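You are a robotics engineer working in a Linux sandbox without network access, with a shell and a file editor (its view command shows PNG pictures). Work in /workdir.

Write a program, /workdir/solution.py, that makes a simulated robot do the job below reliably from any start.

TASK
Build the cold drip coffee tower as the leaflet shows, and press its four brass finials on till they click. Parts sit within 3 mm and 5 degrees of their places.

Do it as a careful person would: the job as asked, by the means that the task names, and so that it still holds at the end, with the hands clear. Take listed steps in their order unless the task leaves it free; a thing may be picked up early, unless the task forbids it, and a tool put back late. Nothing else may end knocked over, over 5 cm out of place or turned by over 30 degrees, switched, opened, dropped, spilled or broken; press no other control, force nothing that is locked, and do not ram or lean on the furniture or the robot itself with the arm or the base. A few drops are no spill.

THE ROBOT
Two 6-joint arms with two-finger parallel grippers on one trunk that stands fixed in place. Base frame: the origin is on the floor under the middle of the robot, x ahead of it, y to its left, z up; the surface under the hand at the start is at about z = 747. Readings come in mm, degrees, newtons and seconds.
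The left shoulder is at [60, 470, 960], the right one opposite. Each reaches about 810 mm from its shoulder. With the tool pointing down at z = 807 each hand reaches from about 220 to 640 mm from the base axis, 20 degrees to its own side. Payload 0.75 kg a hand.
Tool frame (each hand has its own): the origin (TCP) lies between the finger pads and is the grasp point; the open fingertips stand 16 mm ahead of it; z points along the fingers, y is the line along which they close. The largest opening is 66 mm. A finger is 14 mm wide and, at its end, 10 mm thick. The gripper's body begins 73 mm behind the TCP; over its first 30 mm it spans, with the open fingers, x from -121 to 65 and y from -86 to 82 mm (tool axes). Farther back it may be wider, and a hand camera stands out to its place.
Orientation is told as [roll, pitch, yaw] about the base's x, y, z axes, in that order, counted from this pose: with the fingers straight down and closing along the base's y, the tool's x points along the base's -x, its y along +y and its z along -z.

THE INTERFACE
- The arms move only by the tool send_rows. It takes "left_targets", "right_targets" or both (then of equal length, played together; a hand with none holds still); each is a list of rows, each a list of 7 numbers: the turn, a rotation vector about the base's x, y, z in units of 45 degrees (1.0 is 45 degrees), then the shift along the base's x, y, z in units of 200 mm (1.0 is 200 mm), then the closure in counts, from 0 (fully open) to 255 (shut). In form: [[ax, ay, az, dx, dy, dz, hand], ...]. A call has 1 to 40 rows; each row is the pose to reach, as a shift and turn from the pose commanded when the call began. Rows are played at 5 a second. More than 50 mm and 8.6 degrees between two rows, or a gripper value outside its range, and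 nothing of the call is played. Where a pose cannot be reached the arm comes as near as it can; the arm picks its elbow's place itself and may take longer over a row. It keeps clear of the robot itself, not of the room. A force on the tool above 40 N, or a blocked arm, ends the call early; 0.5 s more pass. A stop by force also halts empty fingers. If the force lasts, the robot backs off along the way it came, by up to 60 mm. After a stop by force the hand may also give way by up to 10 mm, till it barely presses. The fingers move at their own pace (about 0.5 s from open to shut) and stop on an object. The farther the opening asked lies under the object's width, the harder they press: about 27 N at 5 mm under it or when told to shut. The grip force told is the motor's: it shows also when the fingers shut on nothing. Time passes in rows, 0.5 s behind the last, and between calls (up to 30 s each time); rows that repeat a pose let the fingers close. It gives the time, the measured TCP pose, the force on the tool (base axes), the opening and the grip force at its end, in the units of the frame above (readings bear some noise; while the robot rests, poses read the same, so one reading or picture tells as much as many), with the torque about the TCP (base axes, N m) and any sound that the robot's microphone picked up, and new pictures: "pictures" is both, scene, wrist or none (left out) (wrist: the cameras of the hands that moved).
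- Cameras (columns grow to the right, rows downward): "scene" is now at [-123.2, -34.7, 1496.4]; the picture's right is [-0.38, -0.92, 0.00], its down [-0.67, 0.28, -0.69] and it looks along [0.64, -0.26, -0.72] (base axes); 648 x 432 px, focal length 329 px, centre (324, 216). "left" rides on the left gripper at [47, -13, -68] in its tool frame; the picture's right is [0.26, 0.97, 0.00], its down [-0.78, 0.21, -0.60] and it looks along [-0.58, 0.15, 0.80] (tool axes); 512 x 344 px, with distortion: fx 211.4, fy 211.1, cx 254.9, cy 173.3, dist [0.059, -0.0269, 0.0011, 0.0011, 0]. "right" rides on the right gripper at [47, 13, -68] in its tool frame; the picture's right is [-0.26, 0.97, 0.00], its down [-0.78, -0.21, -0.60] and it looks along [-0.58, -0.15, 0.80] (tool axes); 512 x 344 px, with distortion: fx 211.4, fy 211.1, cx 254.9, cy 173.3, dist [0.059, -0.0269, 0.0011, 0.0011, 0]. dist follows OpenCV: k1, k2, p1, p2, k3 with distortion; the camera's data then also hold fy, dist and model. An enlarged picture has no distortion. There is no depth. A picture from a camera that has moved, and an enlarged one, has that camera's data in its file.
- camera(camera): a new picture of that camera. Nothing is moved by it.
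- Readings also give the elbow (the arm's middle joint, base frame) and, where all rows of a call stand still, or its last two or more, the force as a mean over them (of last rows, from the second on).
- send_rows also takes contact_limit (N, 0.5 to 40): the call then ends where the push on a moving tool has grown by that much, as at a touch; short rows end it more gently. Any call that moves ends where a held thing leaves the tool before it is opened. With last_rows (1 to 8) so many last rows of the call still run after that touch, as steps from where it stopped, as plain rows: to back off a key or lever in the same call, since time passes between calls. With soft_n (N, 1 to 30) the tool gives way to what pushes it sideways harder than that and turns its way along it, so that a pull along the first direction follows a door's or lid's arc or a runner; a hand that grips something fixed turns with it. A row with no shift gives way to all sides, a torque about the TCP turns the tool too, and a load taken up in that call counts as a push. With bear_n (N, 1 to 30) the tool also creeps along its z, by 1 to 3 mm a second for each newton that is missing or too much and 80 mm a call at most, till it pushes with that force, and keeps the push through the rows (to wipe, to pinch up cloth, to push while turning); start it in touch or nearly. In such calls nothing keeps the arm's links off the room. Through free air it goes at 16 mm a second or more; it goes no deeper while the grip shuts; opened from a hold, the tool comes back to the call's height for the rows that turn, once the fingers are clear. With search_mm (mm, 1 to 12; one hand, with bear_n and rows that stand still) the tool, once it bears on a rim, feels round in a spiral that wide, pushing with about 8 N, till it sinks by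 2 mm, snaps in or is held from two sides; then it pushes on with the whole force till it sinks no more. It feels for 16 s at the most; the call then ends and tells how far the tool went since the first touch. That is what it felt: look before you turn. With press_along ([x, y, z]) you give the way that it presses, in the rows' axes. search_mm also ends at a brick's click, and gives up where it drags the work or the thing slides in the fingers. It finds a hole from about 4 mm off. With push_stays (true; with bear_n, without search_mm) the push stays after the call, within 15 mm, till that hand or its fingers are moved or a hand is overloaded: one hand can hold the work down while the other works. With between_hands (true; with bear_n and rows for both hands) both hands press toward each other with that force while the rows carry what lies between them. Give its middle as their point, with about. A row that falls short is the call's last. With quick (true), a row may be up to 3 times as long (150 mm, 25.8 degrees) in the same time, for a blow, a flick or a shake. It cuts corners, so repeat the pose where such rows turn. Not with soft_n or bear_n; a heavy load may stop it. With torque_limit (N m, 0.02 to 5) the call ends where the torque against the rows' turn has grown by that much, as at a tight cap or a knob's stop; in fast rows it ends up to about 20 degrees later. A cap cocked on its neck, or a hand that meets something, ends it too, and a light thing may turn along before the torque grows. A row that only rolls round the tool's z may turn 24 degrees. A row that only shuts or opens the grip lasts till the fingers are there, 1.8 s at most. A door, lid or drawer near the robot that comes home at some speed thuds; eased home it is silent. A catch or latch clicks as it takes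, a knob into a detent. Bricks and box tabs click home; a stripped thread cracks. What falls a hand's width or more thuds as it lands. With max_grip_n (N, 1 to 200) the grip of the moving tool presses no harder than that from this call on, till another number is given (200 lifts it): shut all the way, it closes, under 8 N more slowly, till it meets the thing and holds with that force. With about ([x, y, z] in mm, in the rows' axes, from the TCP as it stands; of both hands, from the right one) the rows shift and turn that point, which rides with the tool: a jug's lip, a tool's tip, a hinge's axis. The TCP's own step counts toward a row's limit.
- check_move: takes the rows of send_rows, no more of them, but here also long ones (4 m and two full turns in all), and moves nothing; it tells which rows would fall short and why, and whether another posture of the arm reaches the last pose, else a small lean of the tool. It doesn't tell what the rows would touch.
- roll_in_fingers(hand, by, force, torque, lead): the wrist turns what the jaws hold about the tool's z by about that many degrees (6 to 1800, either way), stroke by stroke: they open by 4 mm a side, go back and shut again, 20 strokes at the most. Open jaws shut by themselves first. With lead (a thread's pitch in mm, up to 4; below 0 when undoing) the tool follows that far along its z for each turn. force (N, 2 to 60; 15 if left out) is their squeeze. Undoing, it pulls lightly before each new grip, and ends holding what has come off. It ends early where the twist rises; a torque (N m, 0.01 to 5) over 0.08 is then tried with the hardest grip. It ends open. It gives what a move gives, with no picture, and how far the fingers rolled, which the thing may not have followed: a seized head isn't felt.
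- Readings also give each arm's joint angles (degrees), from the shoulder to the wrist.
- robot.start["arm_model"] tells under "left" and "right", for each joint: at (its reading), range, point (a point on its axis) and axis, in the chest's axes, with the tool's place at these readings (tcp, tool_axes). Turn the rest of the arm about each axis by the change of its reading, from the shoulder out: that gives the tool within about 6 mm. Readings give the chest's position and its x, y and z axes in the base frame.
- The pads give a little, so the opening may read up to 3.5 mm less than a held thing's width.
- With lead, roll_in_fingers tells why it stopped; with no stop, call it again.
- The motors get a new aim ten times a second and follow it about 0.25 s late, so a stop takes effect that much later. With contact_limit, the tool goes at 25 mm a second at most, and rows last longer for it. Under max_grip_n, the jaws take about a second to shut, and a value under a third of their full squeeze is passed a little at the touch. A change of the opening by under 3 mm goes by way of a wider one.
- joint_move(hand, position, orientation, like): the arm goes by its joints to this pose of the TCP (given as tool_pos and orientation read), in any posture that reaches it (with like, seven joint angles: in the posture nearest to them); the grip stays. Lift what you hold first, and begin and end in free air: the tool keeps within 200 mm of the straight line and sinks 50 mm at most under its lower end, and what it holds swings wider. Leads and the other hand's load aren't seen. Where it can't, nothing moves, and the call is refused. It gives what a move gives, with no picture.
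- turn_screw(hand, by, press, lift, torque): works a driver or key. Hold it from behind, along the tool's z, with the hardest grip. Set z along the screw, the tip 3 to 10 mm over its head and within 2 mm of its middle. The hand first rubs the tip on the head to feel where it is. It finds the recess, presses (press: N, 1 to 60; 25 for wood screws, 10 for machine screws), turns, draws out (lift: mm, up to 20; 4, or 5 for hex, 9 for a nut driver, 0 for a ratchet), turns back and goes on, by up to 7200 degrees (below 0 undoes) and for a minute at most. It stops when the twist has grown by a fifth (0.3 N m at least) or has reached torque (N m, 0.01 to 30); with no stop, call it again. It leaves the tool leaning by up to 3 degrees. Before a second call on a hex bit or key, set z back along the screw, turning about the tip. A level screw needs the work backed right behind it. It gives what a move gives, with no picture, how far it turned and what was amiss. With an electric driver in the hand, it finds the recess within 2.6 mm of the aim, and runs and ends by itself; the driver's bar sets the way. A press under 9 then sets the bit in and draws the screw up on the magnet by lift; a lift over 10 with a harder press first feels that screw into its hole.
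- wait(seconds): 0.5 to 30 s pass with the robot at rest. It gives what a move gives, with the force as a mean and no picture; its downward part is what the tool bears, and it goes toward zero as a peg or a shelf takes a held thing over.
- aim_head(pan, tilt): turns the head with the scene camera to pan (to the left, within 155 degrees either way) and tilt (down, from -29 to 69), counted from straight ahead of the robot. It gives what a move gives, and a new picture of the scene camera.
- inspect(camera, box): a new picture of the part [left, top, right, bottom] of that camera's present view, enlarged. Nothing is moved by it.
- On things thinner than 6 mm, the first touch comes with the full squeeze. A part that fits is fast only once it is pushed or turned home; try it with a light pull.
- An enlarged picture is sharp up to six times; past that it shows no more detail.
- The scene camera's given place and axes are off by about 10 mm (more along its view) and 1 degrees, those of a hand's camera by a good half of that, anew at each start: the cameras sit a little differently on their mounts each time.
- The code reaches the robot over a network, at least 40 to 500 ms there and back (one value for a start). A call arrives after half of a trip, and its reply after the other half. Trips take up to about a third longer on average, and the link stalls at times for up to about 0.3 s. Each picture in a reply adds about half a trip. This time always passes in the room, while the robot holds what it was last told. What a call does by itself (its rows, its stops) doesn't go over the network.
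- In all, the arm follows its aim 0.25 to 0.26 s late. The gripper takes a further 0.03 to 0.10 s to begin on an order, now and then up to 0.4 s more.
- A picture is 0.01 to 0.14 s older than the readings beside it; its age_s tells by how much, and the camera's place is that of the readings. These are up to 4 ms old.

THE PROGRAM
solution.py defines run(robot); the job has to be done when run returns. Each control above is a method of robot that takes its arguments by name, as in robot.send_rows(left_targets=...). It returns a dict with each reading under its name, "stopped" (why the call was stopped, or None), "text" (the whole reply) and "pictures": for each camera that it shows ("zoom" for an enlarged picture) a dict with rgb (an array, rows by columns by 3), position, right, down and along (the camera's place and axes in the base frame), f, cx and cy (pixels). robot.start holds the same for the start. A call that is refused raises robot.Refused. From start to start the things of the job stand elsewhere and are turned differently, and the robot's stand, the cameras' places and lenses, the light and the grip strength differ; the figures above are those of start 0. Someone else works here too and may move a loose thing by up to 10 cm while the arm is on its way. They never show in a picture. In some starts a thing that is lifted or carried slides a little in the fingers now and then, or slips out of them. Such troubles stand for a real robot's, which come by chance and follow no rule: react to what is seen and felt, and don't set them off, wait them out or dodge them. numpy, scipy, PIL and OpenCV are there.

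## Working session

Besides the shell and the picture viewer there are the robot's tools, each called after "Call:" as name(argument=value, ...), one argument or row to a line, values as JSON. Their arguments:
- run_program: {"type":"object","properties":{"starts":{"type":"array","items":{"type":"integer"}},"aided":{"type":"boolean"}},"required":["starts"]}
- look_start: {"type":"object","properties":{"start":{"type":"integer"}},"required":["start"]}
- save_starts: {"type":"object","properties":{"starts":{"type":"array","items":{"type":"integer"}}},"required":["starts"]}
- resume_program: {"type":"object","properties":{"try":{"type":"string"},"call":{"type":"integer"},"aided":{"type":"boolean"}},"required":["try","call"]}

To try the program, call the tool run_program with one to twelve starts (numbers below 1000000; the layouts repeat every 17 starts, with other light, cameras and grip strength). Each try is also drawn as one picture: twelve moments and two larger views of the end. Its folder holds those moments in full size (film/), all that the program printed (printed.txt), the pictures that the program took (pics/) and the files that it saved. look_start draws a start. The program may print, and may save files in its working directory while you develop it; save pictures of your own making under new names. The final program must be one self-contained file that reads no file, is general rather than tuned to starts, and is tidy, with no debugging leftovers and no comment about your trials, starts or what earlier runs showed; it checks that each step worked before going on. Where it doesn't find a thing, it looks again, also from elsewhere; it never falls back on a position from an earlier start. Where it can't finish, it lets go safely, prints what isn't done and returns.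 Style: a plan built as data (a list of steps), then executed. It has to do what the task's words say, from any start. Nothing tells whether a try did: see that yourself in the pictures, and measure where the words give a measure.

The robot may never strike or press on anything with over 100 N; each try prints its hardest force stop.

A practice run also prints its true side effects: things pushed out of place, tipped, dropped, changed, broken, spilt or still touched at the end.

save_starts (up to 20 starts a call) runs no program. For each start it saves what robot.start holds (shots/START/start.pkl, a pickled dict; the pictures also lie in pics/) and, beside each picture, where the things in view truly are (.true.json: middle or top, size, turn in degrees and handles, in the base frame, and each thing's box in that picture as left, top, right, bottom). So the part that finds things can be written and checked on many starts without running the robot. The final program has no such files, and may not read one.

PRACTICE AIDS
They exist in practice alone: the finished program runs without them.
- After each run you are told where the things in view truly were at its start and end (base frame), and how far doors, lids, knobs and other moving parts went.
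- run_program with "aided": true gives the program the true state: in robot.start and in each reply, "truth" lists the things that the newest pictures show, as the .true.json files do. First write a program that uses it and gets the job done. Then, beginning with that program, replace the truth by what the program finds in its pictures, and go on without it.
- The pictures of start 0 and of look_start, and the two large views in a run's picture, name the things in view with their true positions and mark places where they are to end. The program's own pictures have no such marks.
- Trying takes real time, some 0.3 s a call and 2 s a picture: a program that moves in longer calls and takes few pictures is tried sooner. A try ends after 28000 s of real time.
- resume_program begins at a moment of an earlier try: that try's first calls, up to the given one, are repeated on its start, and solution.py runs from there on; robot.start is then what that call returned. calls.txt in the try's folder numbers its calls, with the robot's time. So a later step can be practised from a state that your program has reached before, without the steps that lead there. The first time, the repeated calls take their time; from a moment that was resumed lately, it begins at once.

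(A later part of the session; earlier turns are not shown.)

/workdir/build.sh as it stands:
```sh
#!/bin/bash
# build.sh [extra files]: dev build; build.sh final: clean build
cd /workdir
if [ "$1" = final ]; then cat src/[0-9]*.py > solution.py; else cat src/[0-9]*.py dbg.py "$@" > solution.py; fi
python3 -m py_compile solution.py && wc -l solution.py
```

```bash
cd /workdir && cat src/70_planner.py src/75_looking.py
```

```text
# ---------------------------------------------------------------- choosing grasps and paths

# A way to hold a part: its width there, the height on it that the fingertips reach down to, how far aside from
# its axis, how far ahead of the tool's point the fingers take it, and how little it is liked.
Grip = namedtuple("Grip", "width floor aside ahead cost")
GRIPS = {
    "carafe": [Grip(58, 20, 0, 6, 0), Grip(58, 30, 0, 8, 1), Grip(44, 56, 0, 12, 3)],
    "long pillar": [Grip(17, 68, 0, 6, 0), Grip(17, 81, 0, 8, 0.5), Grip(19, 97, 0, 11, 1.5), Grip(17, 60, 0, 12, 3)],
    "short pillar": [Grip(17, 36, 0, 6, 0), Grip(17, 44, 0, 9, 0.5), Grip(19, 57, 0, 11, 1.5), Grip(17, 36, 0, 12, 3)],
    "plate": [Grip(42, floor, side, 7, cost) for side in (-42, 42) for floor, cost in ((-3, 0), (2, 2))],
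    "chamber": [Grip(44, 60, 0, 9, 0), Grip(56, 46, 0, 11, 1.5)],
    "filter": [Grip(12.6, 39.5, 0, 12, 0)],
    "finial": [Grip(17.4, 3, 0, 11, 0), Grip(17.4, 5, 0, 13, 3)],
    "jar": [Grip(58, 68, 0, 6, 0), Grip(58, 77, 0, 8, 0.5)],
    "lid": [Grip(22, 15.5, 0, 11, 0)],
    "needle": [Grip(17, 93, 0, 9, 0), Grip(17, 95, 0, 12, 3)],
}
TILTS = [0, 10, 20, 28, 35, 41, 46, 50, 54, 58, 62, 67, 73, 79]
TILTS_WHEN_LYING = [30, 38, 46, 54, 62, 70, 79, 90, 101, 112, 122, 132, 142]
SPINS = [pose(turn=spin * Z) for spin in range(0, 360, 10)]
Stance = namedtuple("Stance", "cost frame joints jaw", defaults=[None] * 3)
Move = namedtuple("Move", "cost hand part grip tilt grasp jaw seat", defaults=[None] * 7)


def skin(solids, step):
    """Points spread over some solids."""
    points = []
    for solid in solids:
        if isinstance(solid, Turned):
            points += [edge for edge, _ in solid.edges(1e3 * X, step)]
        else:
            points += [np.linspace(a, b, int(length(a - b) / step) + 2) for a, b in itertools.combinations(solid.corners, 2)]
    points = np.vstack(points)
    return points[np.unique(np.round(points / step * 1.5), axis=0, return_index=True)[1]]


@functools.lru_cache(maxsize=None)
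def gripper_skin(hand, opening):
    """Points on a gripper, and the room that each of them needs."""
    pads = grid((-7, 2, 10), (0, 10), (0, 8, 16)) + Y * opening / 2
    points = np.vstack([pads, pads * (1, -1, 1), skin(fingers(opening), 8), skin(housing(hand), 18)])
    return points, np.interp(points[:, 2], (-200, -66, -45, 0), (15, 4, 3, 0.7))


def room(points, scene, floor=TABLE):
    """How far each point is from the table and from all that stands in a scene, up to 60 mm."""
    gaps = np.minimum(points[:, 2] - floor, 60)
    for solids, frame in scene:
        local = carry(inverse(frame), points)
        low, high = local.min(0) - 60, local.max(0) + 60
        for solid in solids:
            least, most = solid.corners.min(0), solid.corners.max(0)
            if (least < high).all() and (most > low).all():
                near = ((local > least - 60) & (local < most + 60)).all(1)
                gaps[near] = np.minimum(gaps[near], solid.distance(local[near]))
    return gaps


def arm_points(hand, joints, points, needs):
    """Where some points of the tool and the forearm are in a posture, with the room that they need."""
    elbow, _, wrist = linkage(hand.name, joints)[1][2:5]
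    return np.vstack([carry(hand.pose(joints=joints), points), np.linspace(elbow, wrist, 8)]), np.r_[needs, [34] * 8]


def upright(frame):
    return frame[2, 2] > 0.9


def grasps(hand, part, failures):
    """The tool's poses in the frame of a part that it holds, each as a move that costs what speaks against it."""
    tilts, rolls, handiest = (TILTS, [0], 20) if upright(part.pose()) else (TILTS_WHEN_LYING, [0, 180], 65)
    for grip, tilt, roll in itertools.product(GRIPS[part.kind], tilts, rolls):
        grasp = pose((0, grip.aside, 0), attitude(0, tilt) @ rotation(roll * Z)) @ pose((-PAD_X, 0, -grip.ahead))
        grasp = shifted(grasp, Z * (grip.floor - carry(grasp, fingers(0)[0].corners[:4])[:, 2].min()))
        grudge = sum(2 * np.exp(-abs(tilt - failure.tilt) / 25) for failure in failures
                     if failure.hand is hand and failure.part is part)
        yield Move(grip.cost + ((tilt - handiest) / 35) ** 2 + grudge, hand, part, grip, tilt, grasp)


def strain(hand, joints):
    """How awkward a posture is: stretched out, twisted, or with a straight wrist."""
    if joints is None or (joints < JOINT_RANGE[:, 0]).any() or (joints > JOINT_RANGE[:, 1]).any():
        return np.inf
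    bend, twist, pitch, roll = joints[2] - ELBOW_OFFSET, *np.abs(joints[3:])
    if pitch < 7:
        return np.inf
    return (24 / bend) ** 3 + (twist / 55) ** 4 + (16 / pitch) ** 3 + (roll / 120) ** 2 + np.exp((joints[1] - 67) / 2)


def within_reach(hand, frame, grasp):
    """A quick test that the wrist is near enough to the shoulder; at upright parts the tool never faces backward."""
    tool = frame @ grasp
    wrist = tool[:3, 3] - WRIST_TO_TOOL * tool[:3, 2] - SHOULDERS[hand.name]
    facing = wrist[:2] @ (tool[:2, 2] - tool[:2, 0]) if upright(frame) else -tool[2, 2] - 0.3
    return wrist @ wrist < 612 ** 2 and facing > 0


def stances(hand, kind, frame, grasp, rise):
    """The ways to have the tool at a part and to rise from there, over the part's like-looking turns."""
    found = []
    for spin in SPINS[::9 if kind == "plate" else 1]:
        spun = frame @ spin
        if not within_reach(hand, spun, grasp):
            continue
        joints = hand.joints_at(spun @ grasp)
        if strain(hand, joints) < np.inf:
            raised = hand.joints_at(shifted(spun @ grasp, rise * Z))
            if strain(hand, raised) < np.inf and raised[4] * joints[4] > 0:
                found.append(Stance(0.7 * strain(hand, joints) + 0.3 * strain(hand, raised), spun, joints))
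    return sorted(found, key=lambda stance: stance.cost)


def roomiest(hand, options, grip, scene, bound=np.inf):
    """The best of some stances, with the opening for it, counting how near the gripper comes to anything."""
    best = Stance(bound)
    for stance in options:
        for gap, dislike in ((16, 0), (7, 1.5), (4, 3)):
            if stance.cost + dislike >= best.cost:
                break
            jaw = min(grip.width + gap, FULL_OPENING)
            points, needs = gripper_skin(hand.name, jaw)
            places, needed = arm_points(hand, stance.joints, points, needs)
            spare, depths = room(places, scene) - needed, np.r_[points[:, 2], [-np.inf] * 8]
            if spare[depths < -72].min() < 0:
                break
            crowding = 2 * np.exp(-spare[depths > -20].min() / 2) + 6 * np.exp(-spare[depths <= -20].min() / 6)
            if spare.min() > 0 and stance.cost + dislike + crowding < best.cost:
                best = stance._replace(cost=stance.cost + dislike + crowding, jaw=jaw)
    return best


def plan_move(world, parts, seats, absent=()):
    """The best hand, part and grasp for taking one of some parts to the seat that is farthest for that hand."""
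    options, kind, absent = [], parts[0].kind, [*world.hands.values(), *absent]
    for hand in world.hands.values():
        seat = max(seats, key=lambda seat: length(seat.pose()[:3, 3] - SHOULDERS[hand.name]))
        release = shifted(seat.pose(), seat.fall * Z)
        for move in (move for part in parts for move in grasps(hand, part, world.failures)):
            picks = stances(hand, kind, move.part.pose(), move.grasp, 60)
            puts = picks and stances(hand, kind, release, move.grasp, seat.entry - seat.fall + 20)
            if puts:
                options.append((move._replace(seat=seat), picks, puts))
    best, scene = Move(np.inf), world.scene(absent)
    for move, picks, puts in sorted(options, key=lambda option: option[0].cost + option[1][0].cost + option[2][0].cost):
        pick = roomiest(move.hand, picks, move.grip, scene, best.cost - move.cost - puts[0].cost)
        if pick.frame is not None:
            after = world.scene([*absent, move.part]) + [Placed(move.part.solids, move.seat.pose())]
            put = roomiest(move.hand, puts, move.grip, after, best.cost - move.cost - pick.cost)
            if put.frame is not None:
                grasp = inverse(move.part.pose()) @ pick.frame @ move.grasp
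                best = move._replace(cost=move.cost + pick.cost + put.cost, grasp=grasp, jaw=pick.jaw)
    return best if best.hand else None


def raised_to(hand, joints, level):
    """A posture with the tool lifted to a level, drawn toward the shoulder as far as that needs."""
    tool = hand.pose(joints=joints)
    inward = unit((SHOULDERS[hand.name] - tool[:3, 3]) * (1, 1, 0))
    for back in range(0, 200, 10):
        raised = hand.joints_at(shifted(tool, Z * max(level - tool[2, 3], 0) + inward * back))
        if raised is not None and raised[2] > JOINT_RANGE[2, 0] + 2 and raised[4] < JOINT_RANGE[4, 1]:
            return raised
    return joints


def route(world, hand, goal):
    """Postures that lead to a goal, only as high as is needed to pass everything with room to spare."""
    points, needs = gripper_skin(hand.name, round(hand.opening))
    if hand.held:
        load = carry(inverse(hand.pose()) @ hand.held.pose(), skin(hand.held.solids, 12))
        points, needs = np.vstack([points, load]), np.r_[needs, np.zeros(len(load))]
    scene, best = world.scene([hand, hand.held]), (-np.inf, None)
    for level in (0, 880, 930, 980, 1030, 1080, 1140, 1200):
        corners = [hand.joints, raised_to(hand, hand.joints, level), raised_to(hand, goal, level), goal]
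        path = [hand.joints]
        for start, end in zip(corners, corners[1:]):
            step = difference(linkage(hand.name, end)[0], linkage(hand.name, start)[0])
            count = max(length(step[:3]) / 30, length(step[3:]) / 7, np.abs(end - start).max() / 8)
            path += list(np.linspace(start, end, int(count + 0.95) + 1)[1:])
        places, needed = zip(*(arm_points(hand, joints, points, needs) for joints in path))
        spare = (room(np.vstack(places), scene).reshape(len(path), -1) - needed)[:, :-8].min(1)
        spare = np.minimum(spare, (np.array(places)[..., 2].min(1) - TABLE - 50) / 2)
        tools = np.array(places)[:, 0]
        wanted = np.minimum(spare[0] + 0.4 * length((tools - tools[0])[:, :2]), spare[-1] + 0.4 * length((tools - tools[-1])[:, :2]))
        best = max(best, ((spare - np.minimum(wanted, 22)).min(), path[1:] or [goal]), key=lambda option: option[0])
        if best[0] > -1.5:
            break
    before = best[1][-2] if len(best[1]) > 1 else hand.joints
    return best[1][:-1] + [before + share * (goal - before) for share in (0.55, 0.85, 1)]


def rise(hand, by, free=True):
    """Takes the tool up, straight if it can."""
    hand.glide(hand.pose(joints=raised_to(hand, hand.joints, hand.pose()[2, 3] + by)), 40, free)


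def travel(world, hand, tool):
    """Takes the tool through free air to a pose, gently if it holds something."""
    hand.follow(route(world, hand, hand.reach(tool)), 18 if hand.held else 45)


# ---------------------------------------------------------------- looking, and looking again

# How far from upright a part leans when it has fallen over.
FALLEN = {"carafe": [90], "long pillar": [89.5], "short pillar": [89], "chamber": [78, 90], "filter": [105.5],
          "finial": [90], "jar": [90], "needle": [86.5]}
STANDING, ASKEW = [5, 5, 0.3, 0.1, 0.1, 3], [4, 4, 4, 4, 4, 3]


def parking(hand):
    return pose((230, 1.06 * SHOULDERS[hand.name][1], 1030), TOOL_DOWN)


def park(world, hand):
    if length((parking(hand) - hand.pose())[:3, 3]) > 40:
        travel(world, hand, parking(hand))


def watching(world, hand, height):
    """A pose of an idle hand in which its camera has a side view of the tower at a height."""
    tower = world.all_of("base")[0].pose()[:3, 3]
    outward = unit((SHOULDERS[hand.name] - tower) * (1, 1, 0))
    return pose([*(tower + 300 * outward)[:2], max(height + 110, 950)], attitude(bearing(-outward), 42))


def stand_by(world, hand, height, work=None):
    """Has an idle hand watch the tower, or parks it if the other is there or is to work there, at a pose."""
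    def body(of, joints):
        return arm_points(of, joints, *gripper_skin(of.name, FULL_OPENING))

    busy, tool = world.other(hand), watching(world, hand, height)
    postures = [busy.joints]
    if work is not None:
        postures += [busy.reach(work), raised_to(busy, busy.reach(work), work[2, 3] + 100)]
    mine, needs = body(hand, joints_for(hand.name, tool))
    for theirs, their_needs in (body(busy, joints) for joints in postures):
        if (cdist(mine, theirs) - needs[:, None] - their_needs).min() < 45:
            tool = parking(hand)
    if length(tool[:3, 3] - hand.pose()[:3, 3]) > 40:
        hand.follow(route(world, hand, joints_for(hand.name, tool)), 45)
    if hand.closure:
        hand.open_to(FULL_OPENING)


def look_round(world, hand, point, radius=200):
    """A wide look from a hand, which teaches both where its arm is and where the things are."""
    return world.look(hand.name, [hand, *world.near(point, radius)])


def look_closely(world, hand, part, point):
    """Looks at a part and what is round a point through all cameras; the clearest view of the part counts first."""
    centre = (middle(part) + point) / 2
    radius = 35 + length(corners_of([Placed(part.solids, part.pose())]) - centre).max()
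    views = [world.picture(camera, centre, radius) for camera in (world.other(hand).name, "scene")]
    views, qualities = list(filter(None, views + [world.picture(hand.name)])), {}
    for view, thing in itertools.product(views, world.near(point, 130)):
        if thing is not part and (quality := world.fit(view, thing)) is not None:
            qualities[thing] = max(quality, qualities.get(thing, -1))
    merits = {view: world.fit(view, part, np.inf) or 0 for view in views}
    qualities[part] = max(merits.values())
    for view in sorted(views, key=merits.get, reverse=True):
        world.fit(view, part, max(SEEN, qualities[part] / 2))
    return qualities


def learn_arms(world):
    """Looks at the kit from a few postures of each arm, since the joints' readings are off by degrees."""
    base = world.all_of("base")[0]
    for hand in world.hands.values():
        stand_by(world, hand, TABLE)
        world.calibrate(hand)
        world.look(hand.name, [base])
        for swing, tilt in ((0, 28), (25, 8), (-25, 40)):
            tool = hand.pose()
            heading = bearing(base.pose()[:3, 3] - SHOULDERS[hand.name])
            travel(world, hand, pose(tool[:3, 3], attitude(heading + swing, tilt)))
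            look_round(world, hand, base.pose()[:3, 3], 330)
    world.belief.freeze(world.hands["right"].own[[0, 6, 7]])


def views_from_above(world, points):
    """For each of some points of the table, the view of each hand that gets near, with the area to search in it."""
    for point in points:
        for hand in sorted(world.hands.values(), key=lambda hand: length(SHOULDERS[hand.name] - point)):
            outward = unit((point - SHOULDERS[hand.name]) * (1, 1, 0))
            tools = (pose(point - back * outward + 290 * Z, attitude(bearing(outward), 10)) for back in range(40, 300, 40))
            tool = next((tool for tool in tools if strain(hand, hand.joints_at(tool)) < 2), None)
            if tool is not None:
                park(world, world.other(hand))
                travel(world, hand, tool)
                look_round(world, hand, point)
                if view := world.picture(hand.name, point, 190):
                    yield view, around(point, 190)


def hideouts(world):
    """The points of the table that tall things hide from the head."""
    return [np.r_[middle(thing)[:2] + (60, 0), TABLE] for kind in ("rack", "chamber", "stand", "carafe")
            for thing in world.all_of(kind)]


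def find_hidden(world):
    """Looks from the hands for what the head has not found."""
    for view, area in views_from_above(world, hideouts(world)) if lacking(world) else ():
        take_stock(world, view, area)
        if not lacking(world):
            return


def outlooks(world, point):
    """Views from one place after another for something last seen at a point, each with the area to search in it."""
    nearest = min(world.hands.values(), key=lambda hand: length(hand.pose()[:3, 3] - point))
    yield world.picture(nearest.name), around(point, 125)
    for hand in (nearest, world.other(nearest)):
        park(world, hand)
    if view := world.picture("scene", point, 150):
        yield view, around(point, 150)
    yield panorama(world, *HEAD_AIMS[0]), around(point, 350)
    yield from views_from_above(world, [point] + hideouts(world))


def lying_rests(thing):
    """The poses in which a thing may lie, with its middle over the origin of the table."""
    poses = []
    for lean in FALLEN.get(thing.kind, []):
        points = carry(pose(turn=lean * Y), skin(thing.solids, 3))
        poses.append(pose((-(points[:, 0].min() + points[:, 0].max()) / 2, 0, -points[:, 2].min()), lean * Y))
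    return poses


def rests(thing):
    """The poses in which a thing may stand, on the table or its holder, or lie; each with the yaws that differ."""
    levels = {0} | {at[2] for parts in LAID_OUT.values() for kind, at in parts if kind == thing.kind}
    yaws = ROUND if isinstance(thing.solids[0], Turned) else SQUARE if thing.kind in ("base", "plate") else ANY_WAY
    return [(pose(level * Z), yaws) for level in levels] + [(rest, ANY_WAY) for rest in lying_rests(thing)]


def borne(world, family, place, eye):
    """Where a thing that seems to be at a place truly rests, as it may lie on a board; None if there is no room."""
    points = skin(family[0].solids, 8)
    core, scene = (points + points.mean(0)) / 2, world.scene(family)
    if room(carry(place, core), [placed for placed in scene if isinstance(placed.solids[0], Turned)]).min() < 0:
        return None
    ray = eye - carry(place, points.mean(0))
    places = (shifted(place, ray / ray[2] * lift) for lift in range(0, 27, 2))
    return next((place for place in places if room(carry(place, points), scene).min() > -3), None)


def find_again(world, thing):
    """Searches the table for a thing that was moved or has fallen, and for what stands on it."""
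    family = [thing] + [other for other in world.things if other.parent is thing]
    last_seen = thing.pose()
    for view, area in outlooks(world, np.r_[middle(thing)[:2], TABLE]):
        scene, finds = world.scene(family), []
        for rest, yaws in rests(thing):
            group = [Placed(member.solids, rest @ inverse(thing.pose()) @ member.pose()) for member in family]
            finds += [Find(merit, place @ rest) for merit, place in
                      search(view, world.cameras[view.camera].pose(), scene, group, area, yaws, world.random)]
        for find in sorted(finds, key=lambda find: -find.merit):
            place = borne(world, family, find.pose, world.cameras[view.camera].pose()[:3, 3])
            if find.merit > merit_needed(thing.kind) and place is not None:
                thing.put(place, STANDING if lean_of(place) + place[2, 3] - TABLE < 1 else ASKEW)
                if (world.fit(view, thing) or 0) > SEEN:
                    return
    thing.put(last_seen, ON_TABLE)
    raise Setback(f"the {thing.kind} can't be found")


def find_missing(world):
    while world.missing:
        world.failures.clear()
        find_again(world, world.missing[0])
        world.missing.pop(0)
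```

```bash
cd /workdir && cat src/80_steps.py src/90_plan.py
```

```text
# ---------------------------------------------------------------- picking and placing

# A place for a part: what it then rides with, a function that tells its pose, how far the part slides in, how far
# above its rest it is let go because the fingers can't follow, and whether it must click.
Seat = namedtuple("Seat", "carrier pose entry fall clicks", defaults=[0, False])
NUDGED = np.array([1.0, 1.0, 0, 0, 0, 0.5])
SHAKEN = [0.3, 0.3, 0.05, 0.12, 0.12, 0.2]
RELEASED = np.array([2.0, 2.0, 2.0, 2.0, 2.0, 1.5])
SEATED = [0.8, 0.8, 0.3, 0.5, 0.5, 0.8]
SECOND_GUESSES = [(0, 0, 0), (0, 0, 0), (1.5, 0, 0), (-1.5, 0, 0), (0, 1.5, 0), (0, -1.5, 0)]
HOME = 2.5


def seat_at(frame, entry=0, carrier=None):
    local = inverse(carrier.pose()) @ frame if carrier else frame
    return Seat(carrier, lambda: carrier.pose() @ local if carrier else local, entry)


def misplacement(part, seat):
    """How far a part is from its seat: aside, above, and by how many degrees."""
    gap = inverse(seat.pose()) @ part.pose()
    yaw = abs((bearing(gap[:, 0]) + 45) % 90 - 45) if part.kind == "plate" else 0
    return length((part.pose() - seat.pose())[:2, 3]), (part.pose() - seat.pose())[2, 3], max(lean_of(gap), yaw)


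def centring(seat):
    """A shift within a seat's play that leads toward the place which the base sets, lest small offsets add up."""
    if seat.carrier is None or seat.carrier.kind != "base":
        return np.zeros(3)
    base = seat.carrier.pose()
    offsets = np.array([(0, 0), *PINS]) - carry(inverse(base), seat.pose()[:3, 3])[:2]
    offset = base[:3, :2] @ min(offsets, key=length) * (1, 1, 0)
    return unit(offset) * min(1.3 * length(offset), 2.0)


def miss(world, thing):
    world.missing.append(thing)
    raise Setback(f"the {thing.kind} is not where it was")


def unsettle(world, holder):
    """A holder and what stands on it may have shifted within their play."""
    if holder:
        holder.loosen(holder.pose(), NUDGED * (0.3 if holder.kind == "base" else 1))
        for thing in world.things:
            if thing.parent is holder:
                thing.loosen(thing.pose(), SHAKEN)


def pick(world, move):
    """Comes down over a part under the eye of the hand's camera, grips it and lifts it."""
    hand, part, holder = move.hand, move.part, move.part.parent

    def goal(above=0.0):
        return shifted(part.pose() @ move.grasp, above * Z)

    def confirm(qualities):
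        if qualities.get(part, 0) < SEEN:
            part.loosen(part.pose(), [3, 3, 0.3, 1, 1, 1])
            if world.look(hand.name, [part]).get(part, 0) < SEEN:
                miss(world, holder if qualities.get(holder, 1) < SEEN / 2 else part)

    hand.open_to(move.jaw)
    clear = top_of(part) - goal()[2, 3] + 20
    travel(world, hand, hand.pose(joints=raised_to(hand, hand.reach(goal(clear)), goal(clear + 25)[2, 3])))
    confirm(look_round(world, hand, middle(part)))
    hand.settle(goal(clear), across=1.0, upward=4)
    confirm(world.look(hand.name, [hand, part]))
    hand.settle(goal(clear), across=1.0, upward=4)
    hand.glide(goal(4))
    world.look(hand.name, [hand, part])
    for _ in range(3):
        hand.settle(goal(), across=0.8, upward=0.8, tries=4)
        hand.relax()
        if (gap := length((goal() - hand.pose())[:3, 3])) < 3.5:
            break
    if gap > 8:
        raise Setback(f"the fingers can't get at the {part.kind}")
    hand.close_on(move.grip.width)
    if abs(hand.opening - move.grip.width + 1.5) > 5:
        hand.open_to(move.jaw)
        part.loosen(part.pose(), 2 * NUDGED)
        raise Setback(f"the fingers missed the right place on the {part.kind}")
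    hand.take(part, move.grip)
    rise(hand, 60, False)
    unsettle(world, holder)
    hand.doubt_hold(0.5)
    world.look(hand.name, [part])


def press_home(world, hand, clicks):
    """Presses a held part down ever harder, till there is a click."""
    for force in (1, 3, 5, 7, 9, 11):
        if world.clicks == clicks and hand.force[2] < 30:
            hand.press(force, hand.held.pose()[:3, 3])


def insert(world, hand, seat, spin):
    """Lines a held part up over its seat and lowers it; where it lands on a rim, it is lifted and tried again."""
    part, clicks, hover = hand.held, world.clicks, seat.fall or 3

    def goal(above, aside=(0, 0, 0)):
        return shifted(seat.pose() @ spin, above * Z + aside) @ inverse(part.pose()) @ hand.pose()

    def foot():
        return carry(inverse(hand.pose()), part.pose()[:3, 3])

    def height():
        return misplacement(part, seat)[1]

    def look(doubt):
        hand.doubt_hold(doubt)
        return look_closely(world, hand, part, seat.pose()[:3, 3])

    watched = seat.pose()[2, 3] + seat.entry
    stand_by(world, world.other(hand), watched, goal(seat.fall))
    travel(world, hand, goal(seat.entry + 20))
    stand_by(world, world.other(hand), watched, goal(seat.fall))
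    qualities = look(1.5)
    if qualities[part] < SEEN and look(4)[part] < SEEN:
        raise Setback(f"the {part.kind} can't be seen in the fingers")
    landmarks = [quality for thing, quality in qualities.items() if seat.carrier in (thing, thing.parent)]
    if seat.carrier and max(landmarks, default=1) < SEEN:
        miss(world, seat.carrier)
    for aside in SECOND_GUESSES:
        hand.settle(goal(seat.entry + 8), foot(), 1.0, 3.0)
        look(0.2)
        hand.settle(goal(seat.entry + 3.5, aside), foot(), 0.5, 2.0)
        if not seat.clicks:
            hand.glide(goal(hover, aside), 15 + seat.entry / 4, False)
            if height() < (hover + seat.entry) / 2 + 1:
                aside = centring(seat)
                hand.settle(goal(hover, aside), foot(), 0.6, 1.5, 3, False)
        for depth in () if seat.fall else (2, 6, 8):
            if height() > 1 and world.clicks == clicks:
                hand.glide(goal(-depth, aside), 20, False)
        if seat.clicks and height() < seat.entry - 3:
            press_home(world, hand, clicks)
        if seat.clicks and world.clicks > clicks:
            if height() > 4:
                hand.glide(goal(0), 20, False)
            return
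        unsettle(world, seat.carrier)
        look(0.7)
        if height() < HOME + 1.3 * seat.fall and not seat.clicks:
            return
        hand.relax()
        rise(hand, seat.entry + 12 - height(), False)
    raise Setback(f"the {part.kind} won't go in")


def sits_right(world, hand, part, seat):
    """Looks at a part that was let go: None if it is not seen in its seat, else whether it is home and level."""
    if look_closely(world, hand, part, middle(part))[part] < SEEN:
        return None
    aside, above, lean = misplacement(part, seat)
    return not seat.carrier or (aside < 4 and above < HOME and (lean < 5 or seat.clicks))


def place(world, hand, seat):
    """Sets a held part into a seat, lets go, and checks how it sits."""
    part, release = hand.held, shifted(seat.pose(), seat.fall * Z)
    options = stances(hand, part.kind, release, inverse(part.pose()) @ hand.pose(), seat.entry - seat.fall + 20)
    if not options:
        raise Setback(f"the {part.kind} lies badly in the fingers")
    scene = world.scene([*world.hands.values(), part]) + [Placed(part.solids, seat.pose())]
    stance = roomiest(hand, options, hand.grip, scene)
    spin = inverse(release) @ (options[0] if stance.frame is None else stance).frame
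    insert(world, hand, seat, spin)
    if not seat.fall:
        hand.relax()
    hand.open_to(hand.grip.width + 5 if seat.fall or stance.frame is None else stance.jaw)
    hand.held = None
    part.put(seat.pose() @ spin, RELEASED, seat.carrier)
    rise(hand, top_of(part) - hand.pose()[2, 3] + 40 + seat.fall)
    unsettle(world, seat.carrier)
    if not sits_right(world, hand, part, seat):
        stand_by(world, hand, top_of(part))
        part.put(seat.pose() @ spin, 2 * RELEASED, seat.carrier)
        verdict = sits_right(world, hand, part, seat)
        if verdict is None:
            miss(world, part)
        if not verdict:
            raise Setback(f"the {part.kind} does not sit right")
    if seat.carrier:
        part.assume(seat.pose() @ spin, SEATED)


def recover(world):
    """After a setback: lets things come to rest, notes what has slipped out, and gives the hands room."""
    world.call("wait", seconds=2)
    for hand in world.hands.values():
        if hand.held and hand.opening < 3:
            print(f"The {hand.held.kind} has slipped out.")
            hand.held.put(hand.held.pose(), ON_TABLE)
            world.missing.append(hand.held)
            hand.held = None
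        points = carry(hand.pose(), gripper_skin(hand.name, round(hand.opening))[0])
        if room(points, world.scene([*world.hands.values(), hand.held, *world.missing])).min() < 20:
            rise(hand, 45, False)
        if hand.flipped():
            rise(hand, 100, False)
        hand.jump(hand.reach(hand.pose()) if hand.flipped() else hand.joints)


def transfer(world, move):
    """Picks a part up and sets it into its seat; if that fails twice, it goes back where it was."""
    hand, part = move.hand, move.part
    home = seat_at(part.pose(), move.seat.entry if part.parent else 0, part.parent)
    stand_by(world, world.other(hand), move.seat.pose()[2, 3] + move.seat.entry, part.pose() @ move.grasp)
    world.failures.append(move)
    pick(world, move)
    for seat in (move.seat, move.seat, home):
        try:
            find_missing(world)
            place(world, hand, seat)
            if seat is move.seat:
                world.failures.clear()
            return seat is move.seat
        except Setback as setback:
            if not hand.held or hand.opening < 3 or seat is home:
                raise
            print(f"Setback: {setback}.")
            recover(world)


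def free_places(world, part, rest):
    """Handy poses on the table for a part in some rest, best first: roomy, and neither at it nor at the tower."""
    tower = world.all_of("base")[0].pose()[:3, 3]
    spots = grid(range(300, 520, 20), tower[1] + np.arange(-340, 341, 20), [TABLE])
    points = spots[:, None] + carry(rest, skin(part.solids, 20))
    free = room(points.reshape(-1, 3), world.scene([*world.hands.values(), part]), 0).reshape(len(spots), -1).min(1)
    way = length(spots - part.pose()[:3, 3])
    costs = way / 10 - free + 100 * (length(spots - tower) < 170) + 100 * (way < 60)
    return [shifted(rest, spots[spot]) for spot in np.argsort(costs) if free[spot] > 20][:24:3]


def places_aside(world, part):
    """Where a part may be left for a while: standing if it can, else lying."""
    if part.kind not in ("jar", "needle"):
        yield from free_places(world, part, pose())
    for rest, yaw in itertools.product(lying_rests(part)[-1:], (0, 70, -70, 180)):
        yield from free_places(world, part, pose(turn=yaw * Z) @ rest)[:3]


def ease(world, part, absent=()):
    """What it costs to grasp a part and to set it down again just there."""
    move = plan_move(world, [part], [seat_at(part.pose())], absent)
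    return move.cost if move else np.inf


def plan_aside(world, part):
    """A move that takes a part to a free place, or None."""
    places = places_aside(world, part) if ease(world, part) < np.inf else ()
    return next(filter(None, (plan_move(world, [part], [seat_at(place)]) for place in places)), None)


def in_the_way(world, part):
    """The few loose things, if any, whose absence would make a part clearly easier to grasp."""
    loose = [thing for thing in world.near(middle(part), 180)
             if thing.kind in GRIPS and thing.kind not in ("jar", "needle") and thing is not part and not world.uses(thing)]
    nearest = sorted(loose, key=lambda thing: length(middle(thing) - middle(part)))[:4]
    groups = [group for count in range(3) for group in itertools.combinations(nearest, count)]
    return min(groups, key=lambda group: ease(world, part, group) + 3 * len(group))


def set_aside(world, part):
    """Takes a part to a free place, for a better grasp from there or to have it out of the way."""
    move = plan_aside(world, part)
    if move is None:
        raise Setback(f"no way was found to grasp the {part.kind}")
    return transfer(world, move)


def put_down(world, hand):
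    """Lowers what a hand can't get rid of otherwise onto a free place, and lets go there."""
    part = hand.held
    if part is None:
        return
    hand.doubt_hold(4)
    world.look(hand.name, [part])
    grasp = inverse(part.pose()) @ hand.pose()
    options = (stances(hand, part.kind, place, grasp, 50) for place in places_aside(world, part))
    for stance, *_ in itertools.islice(filter(None, options), 1):
        tool = hand.pose(joints=stance.joints)
        travel(world, hand, shifted(tool, 40 * Z))
        hand.glide(shifted(tool, -2 * Z), 20, False)
        hand.relax()
        hand.open_to(FULL_OPENING)
        hand.held = None
        part.put(stance.frame, ASKEW)
        rise(hand, top_of(part) - tool[2, 3] + 40)
# ---------------------------------------------------------------- the plan

# A step of the leaflet: its part, the earlier step whose parts carry it, the points on each of those where it rests,
# and how far below such a point the part's own foot lies; the rest is as for a seat. A plate lies across all supports.
Step = namedtuple("Step", "name part on points sink entry fall clicks", defaults=[0, False])
PLAN = [
    Step("carafe", "carafe", "base", [(0, 0, BASE_TOP)], sink=0, entry=4),
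    Step("long pillars", "long pillar", "base", [(*at, BASE_TOP) for at in PINS], sink=0, entry=15.2),
    Step("lower plate", "plate", "long pillars", [(0, 0, LONG)], sink=0, entry=25.5),
    Step("coffee chamber", "chamber", "lower plate", [(0, 0, PLATE)], sink=44.5, entry=44.5),
    Step("filter", "filter", "coffee chamber", [(0, 0, 21.6)], sink=0, entry=52.4, fall=18),
    Step("short pillars", "short pillar", "long pillars", [(0, 0, LONG + PLATE)], sink=0, entry=15.5),
    Step("upper plate", "plate", "short pillars", [(0, 0, SHORT)], sink=0, entry=18.5),
    Step("finials", "finial", "short pillars", [(0, 0, SHORT + PLATE)], sink=0, entry=8.5, clicks=True),
    Step("water jar", "jar", "upper plate", [(0, 0, PLATE)], sink=32, entry=32),
    Step("lid", "lid", "water jar", [(0, 0, 92)], sink=7, entry=7),
    Step("needle", "needle", "lid", [(0, 0, 26)], sink=91.4, entry=91.4),
]
SPARE_TRIES, AWKWARD = 9, 10


def seat_across(base, supports, point, step):
    def locate():
        points = np.array([carry(support.pose(), point) for support in supports])
        spokes = (points - points.mean(0)) @ base.pose()[:3, :3] @ (1, 1j, 0)
        yaw = np.angle(-(spokes ** 4).sum(), deg=True) / 4 if len(points) > 1 else 0
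        return pose(points.mean(0) - step.sink * Z, base.pose()[:3, :3] @ rotation(yaw * Z))

    return Seat(base, locate, step.entry, step.fall, step.clicks)


def free_seats(world, step):
    supports, done = world.built[step.on], world.built.setdefault(step.name, [])
    groups = [supports] if step.part == "plate" else [[support] for support in supports]
    seats = [seat_across(world.built["base"][0], group, point, step) for group in groups for point in step.points]
    return [seat for seat in seats if all(misplacement(part, seat)[0] > 20 for part in done)]


def loose_parts(world, step):
    return [part for part in world.all_of(step.part) if not world.uses(part)]


def shut_in(world):
    """Rehearses the plan in thought, and tells which small parts it would find no good grasp for when they are due."""
    trial, blocked = copy.deepcopy(world, {id(world.robot): None}), []
    for step in PLAN if not lacking(world) else ():
        while (parts := loose_parts(trial, step)) and (seats := free_seats(trial, step)):
            part, seat = parts[0], seats[0]
            if step.part in ("chamber", "filter", "finial", "lid"):
                move = plan_move(trial, parts, seats)
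                part, seat = (move.part, move.seat) if move else (part, seat)
                if not move or move.cost > AWKWARD:
                    blocked.append(world.things[trial.things.index(part)])
            part.put(seat.pose(), SEATED, seat.carrier)
            trial.built[step.name].append(part)
    return blocked


def bring(world, step):
    """Takes one more part of a step toward its seat. Tells whether that completes the step."""
    parts, seats = loose_parts(world, step), free_seats(world, step)
    if not seats:
        return True
    if not parts:
        for hand in world.hands.values():
            park(world, hand)
        survey(world)
        find_hidden(world)
        raise Setback(f"a {step.part} had not been found")
    for part, seat in itertools.product(parts, seats):
        if length(part.pose()[:3, 3] - seat.pose()[:3, 3]) < 30:
            parts, seats = [part], [seat]
    moves = (plan_move(world, parts, choice) for choice in [seats] + [[seat] for seat in seats[:-1]])
    move = next(filter(None, moves), None)
    blockers = in_the_way(world, move.part if move else parts[0]) if not move or move.cost > AWKWARD else ()
    if detour := next(filter(None, (plan_aside(world, thing) for thing in blockers)), None):
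        transfer(world, detour)
    elif move is None:
        set_aside(world, parts[0])
    elif transfer(world, move):
        world.built[step.name].append(move.part)
    return not free_seats(world, step)


def persist(world, tries, action, *arguments):
    """Repeats an action till it tells that it is done, recovering from setbacks."""
    upset = False
    for _ in range(tries):
        try:
            if upset:
                recover(world)
            for hand in world.hands.values():
                put_down(world, hand)
            find_missing(world)
            upset = False
            if action(world, *arguments):
                return
        except Setback as setback:
            print(f"Setback: {setback}.")
            upset = True
    raise Setback("there were too many setbacks")


def prepare(world):
    """Gets the arms out of the picture, finds the kit, and moves parts away that the tower would shut in."""
    for hand in world.hands.values():
        rise(hand, 1010 - hand.pose()[2, 3], False)
        hand.jump(joints_for(hand.name, parking(hand)))
    survey(world)
    world.built["base"] = world.all_of("base")
    if not world.built["base"]:
        raise Setback("the tower's base was not found")
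    learn_arms(world)
    find_hidden(world)
    for part in shut_in(world):
        with contextlib.suppress(Setback):
            persist(world, 3, set_aside, part)


def run(robot):
    cv2.setNumThreads(1)
    world, to_do = World(robot), list(PLAN)
    try:
        prepare(world)
        while to_do:
            persist(world, len(free_seats(world, to_do[0])) + SPARE_TRIES, bring, to_do[0])
            to_do.pop(0)
        print("The tower is built.")
    except Setback as setback:
        print(f"Giving up, as {setback}. Not done: {', '.join(step.name for step in to_do)}.")
    for hand in world.hands.values():
        with contextlib.suppress(Setback):
            put_down(world, hand)
            park(world, hand)
```

```bash
cd /workdir && cat dbg.py drop.py dev.py sub.py ov.py
```

```text
# ================= development logging =================
import os, time, pickle, traceback
np.set_printoptions(precision=1, suppress=True, linewidth=200)
os.makedirs('ov', exist_ok=True)
_LOG = open('log.txt', 'w'); _S = dict(n=0, k=0, t=0, w=None, fits=[])
def L(*a): print(*a, file=_LOG, flush=True)
_call = World.call
def call(self, control, **k):
    _S['w'] = self
    try: r = _call(self, control, **k)
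    except Setback as e: L('REFUSED', e); raise
    _S['n'] += 1; _S['t'] = r.get('t', _S['t'])
    if 'left_tool_pos' in r:
        hs = [h for h in HANDS if h + '_targets' in k or k.get('hand') == h]
        extra = [l for l in r['text'].split('\n') if not l.startswith(('t:', 'left', 'right', 'chest', 'head', 'truth'))]
        L(f"#{_S['n']} t{_S['t']:.0f} {control[:4]}", *[f"{h[0]} x{len(k.get(h + '_targets', []))} p{self.hands[h].pose()[:3, 3]} F{self.hands[h].force} g{self.hands[h].opening} {r[h + '_grasp_force']}" for h in hs], r['stopped'] or '', str(extra)[:200] if extra else '')
    if r.get('truth'): _S['truth'] = r['truth']
    return r
World.call = call
_D = []
_send = Hand.send
def send(self, commands, *a, **o):
    q0 = self.joints.copy(); t0 = _S['t']; c0 = self.command.copy()
    r = _send(self, commands, *a, **o)
    _D.append(dict(n=_S['n'], hand=self.name, q0=q0, q=self.joints.copy(), c0=c0, cs=np.array(commands), t=_S['t'], F=self.force, T=r[self.name + '_ft_torque'], held=self.held and self.held.kind, path=_S.pop('path', None), free=_S.pop('free', None), ways=self.ways.copy(), sag=self.sag.copy()))
    return r
Hand.send = send
_follow = Hand.follow
def follow(self, path, stride=FINE_STRIDE, free=True):
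    _S['path'], _S['free'] = np.array(path), free
    return _follow(self, path, stride, free)
Hand.follow = follow
_fit = World.fit
def fit(self, view, body, needed=SEEN):
    before = inverse(self.cameras[view.camera].pose()) @ body.pose()
    q = _fit(self, view, body, needed)
    if q is not None and needed < 9:
        d = inverse(before) @ inverse(self.cameras[view.camera].pose()) @ body.pose()
        view.__dict__.setdefault('fits', []).append((body, q, length(d[:3, 3]), length(turn_of(d))))
    return q
World.fit = fit
_picture = World.picture
def _flush(self):
    for v in _S.pop('views', []):
        fits = getattr(v, 'fits', [])
        if not fits: continue
        k = 2 if v.size[0] < 700 else 1
        im = cv2.resize(v.rgb[:, :, ::-1].clip(0, 255).astype(np.uint8), None, fx=k, fy=k, interpolation=cv2.INTER_CUBIC)
        B = self.bodies(); fr = self.cameras[v.camera].pose()
        for o in v.outlines(fr, self.scene(), [B.index(f[0]) for f in fits if f[0] in B], 8).values():
            off, wt = v.edge_offsets(o, 2)
            for p, a, b in zip(o.pixels, off, wt): cv2.circle(im, tuple(int(x) for x in ((p + .5) * k - .5) * 16), 22, (0, 255, 0) if b > .3 and abs(a) < 1 else (0, 0, 255), -1, cv2.LINE_AA, 4)
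        cv2.imwrite(f"ov/{v.n:04d}_{v.camera}.jpg", im, [1, 88])
        L(f"  [{v.n}] {v.camera} f{v.focal[0]:.0f}:", ' '.join(f"{getattr(b, 'kind', 'hand')[:5].strip()} {q:.2f}/{d:.1f}/{a:.1f}" for b, q, d, a in fits))
def picture(self, *a):
    v = _picture(self, *a)
    if v is not None: v.n = _S['n']; _S.setdefault('views', []).append(v)
    return v
World.picture = picture
_look = World.look
def look(self, *a):
    r = _look(self, *a); _flush(self); return r
World.look = look
def _wrap(name, info=lambda *a: ''):
    f = globals()[name]
    def g(*a, **k):
        L(f">> {name} {info(*a)} (cpu {time.process_time():.0f})")
        try: return f(*a, **k)
        except Setback as e: L('!! Setback in', name, e); raise
        finally: _flush(_S['w'])
    globals()[name] = g
import sys, types, io, resource
class _P(pickle.Pickler):
    def persistent_id(self, o):
        if o is _S['w'].robot: return 'robot'
        if isinstance(o, type) and globals().get(o.__name__) is o and o.__module__ == __name__: return 'class ' + o.__name__
    def reducer_override(self, o):
        if isinstance(o, World): o = copy.copy(o); o.failures = []
        if type(o).__module__ == __name__ and not isinstance(o, (type, tuple)):
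            d = dict(o.__dict__)
            if isinstance(o, View): d['rgb'] = None; d['blurred'] = {}
            return (object.__new__, (type(o),), d)
        return NotImplemented
def _snap(w):
    _P(open(f"state_{_S['n']:04d}.pkl", 'wb')).dump(w); return ''
def _load(path, robot):
    class U(pickle.Unpickler):
        def persistent_load(self, p): return robot if p == 'robot' else globals()[p[6:]]
    w = U(open(path, 'rb')).load()
    for t in w.things: t.solids = SHAPES[t.kind]
    w.failures = []
    return w
def RESUME(path):
    global prepare
    def prepare(world):
        w = _load('/workdir/runs/' + path, world.robot); world.__dict__ = w.__dict__; _S['w'] = world; _S['n'] = int(path[-8:-4])
        for h in world.hands.values(): h.world = world
_wrap('bring', lambda w, s: s.name + _snap(w))
_wrap('find_again', lambda w, t: t.kind + _snap(w))
_wrap('in_the_way', lambda w, t: t.kind)
_wrap('find_hidden')
_wrap('set_aside', lambda w, t: t.kind + _snap(w))
_wrap('pick', lambda w, m: f"{m.part.kind} {m.hand.name} tilt {180 - lean_of(m.grasp):.0f} h {m.grip.floor} jaw {m.jaw} cost {m.cost:.1f} at {m.part.pose()[:3, 3]}")
_wrap('place', lambda w, h, s: _S.update(seat=s) or f"{h.held.kind} seat {s.pose()[:3, 3]}")
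_las = look_closely
def look_closely(world, hand, part, point):
    r = _las(world, hand, part, point); p = part.pose(); _flush(world)
    L(f"  == {'held' if hand.held else 'FREE'} {part.kind} q{r.get(part, -1):.2f} part-seat {(p - _S['seat'].pose())[:3, 3]} lean {lean_of(p):.1f} corr {world.belief.mean[part.own]}"); return r
_search = search
def search(*a):
    r = _search(*a); L('  search', a[0].camera, ' '.join(f'{f.merit:.2f}{f.pose[:2, 3].round()}' for f in r[:5])); return r
_run = run
def run(robot):
    try: _run(robot)
    except Exception as e: print(traceback.format_exc()[-400:] if not isinstance(e, Setback) else f'END {e}'); L(traceback.format_exc())
    w = _S['w']; _snap(w); pickle.dump(_D, open('moves.pkl', 'wb')); print('calls', _S['n'], 't', _S['t'], 'cpu', round(time.process_time()), 'MB', resource.getrusage(0).ru_maxrss // 1024)
    for h in w.hands.values(): L(h.name, 'offsets', w.belief.mean[h.own[:9]], 'sag', h.sag.round(2).tolist(), h.friction.round(2).tolist())

# ---- practice only: lets go of some parts on purpose, to exercise the recovery
_START = int(os.getcwd().split('start')[-1].split('_')[0]) if 'start' in os.getcwd() else 0
_rng = np.random.default_rng(_START); _armed = {}; _dropped = set()
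DROP = globals().get('DROP', lambda kind: {"long pillar": 0.12, "short pillar": 0.12, "finial": 0.12}.get(kind, 0.3) if _START % 2 else 0)
_take = Hand.take
def take(self, part, grip):
    _take(self, part, grip)
    if id(part) not in _dropped and _rng.random() < DROP(part.kind): _dropped.add(id(part)); _armed[self.name] = 1 + (_rng.random() < 0.35)
Hand.take = take
_play = Hand.play
def play(self, steps, **o):
    if self.held and _armed.get(self.name, 0) > 0 and len(steps) > 6:
        _armed[self.name] -= 1
        if _armed[self.name] == 0:
            k = int(_rng.integers(min(7, len(steps) - 3), min(len(steps) - 2, 11))); steps = steps[:k + 2]
            c = int(max(0, 255 * (1 - (self.opening + 10) / 66)))
            rows = [[*(s[3:] / 45).tolist(), *(s[:3] / 200).tolist(), 255 if i < k - 1 else c] for i, s in enumerate(steps)]
            self.world.call('send_rows', **{self.name + '_targets': rows}); self.command = moved(self.command, steps[-1])
            _play(self, [np.zeros(6)] * 5); print('TEST DROP', self.held.kind, self.held.pose()[:3, 3].round())
            raise Setback('test drop')
    return _play(self, steps, **o)
Hand.play = play
import os; os.environ['OMP_NUM_THREADS']='1'; os.environ['OPENBLAS_NUM_THREADS']='1'
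import glob,pickle,time,json,sys
for _f in sorted(glob.glob('/workdir/src/[0-9]*.py')): exec(compile(open(_f).read(),_f,'exec'))
np.set_printoptions(precision=2,suppress=True,linewidth=170); cv2.setNumThreads(1); A=np.array
def overlay(v,frame,scene,k=1,gamma=1,outl=None):
    im=cv2.resize((255*(v.rgb[:,:,::-1]/255.)**gamma).astype(np.uint8),None,fx=k,fy=k,interpolation=cv2.INTER_CUBIC)
    for o in (outl or v.outlines(frame,scene,range(len(scene)))).values():
        off,w=v.edge_offsets(o,2)
        for p,a,b in zip(o.pixels,off,w): cv2.circle(im,tuple(int(x) for x in ((p+.5)*k-.5)*16),12,(0,255,0) if b>.3 and abs(a)<1 else (0,0,255),-1,cv2.LINE_AA,4)
    return im
def truth(s): return json.load(open(f'/workdir/shots/{s}/pics/000_scene.true.json'))['things']
def sub(p,*pairs):
    p='/workdir/'+p; s=open(p).read()
    for a,b in zip(pairs[::2],pairs[1::2]):
        assert a in s,(p,a); s=s.replace(a,b)
    open(p,'w').write(s)
import sys,glob,cv2,numpy as np
d=sys.argv[1]; ims=[]; W=int(sys.argv[2])
for n in sys.argv[3:]:
    f=glob.glob(f'runs/{d}/ov/{int(n):04d}_*')[0]; im=cv2.imread(f); im=cv2.resize(im,(W,W*2//3),interpolation=cv2.INTER_AREA); cv2.putText(im,f.split('/')[-1][:-4],(4,16),0,.55,(0,255,255),2); ims.append(im)
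c=max(1,1320//W)
while len(ims)%c: ims.append(ims[0]*0)
cv2.imwrite('pics/ov.jpg',np.vstack([np.hstack(ims[i:i+c]) for i in range(0,len(ims),c)]),[1,90])
```

```bash
cd /workdir && ./build.sh && cp -r src src_030
```

```text
2020 solution.py
```

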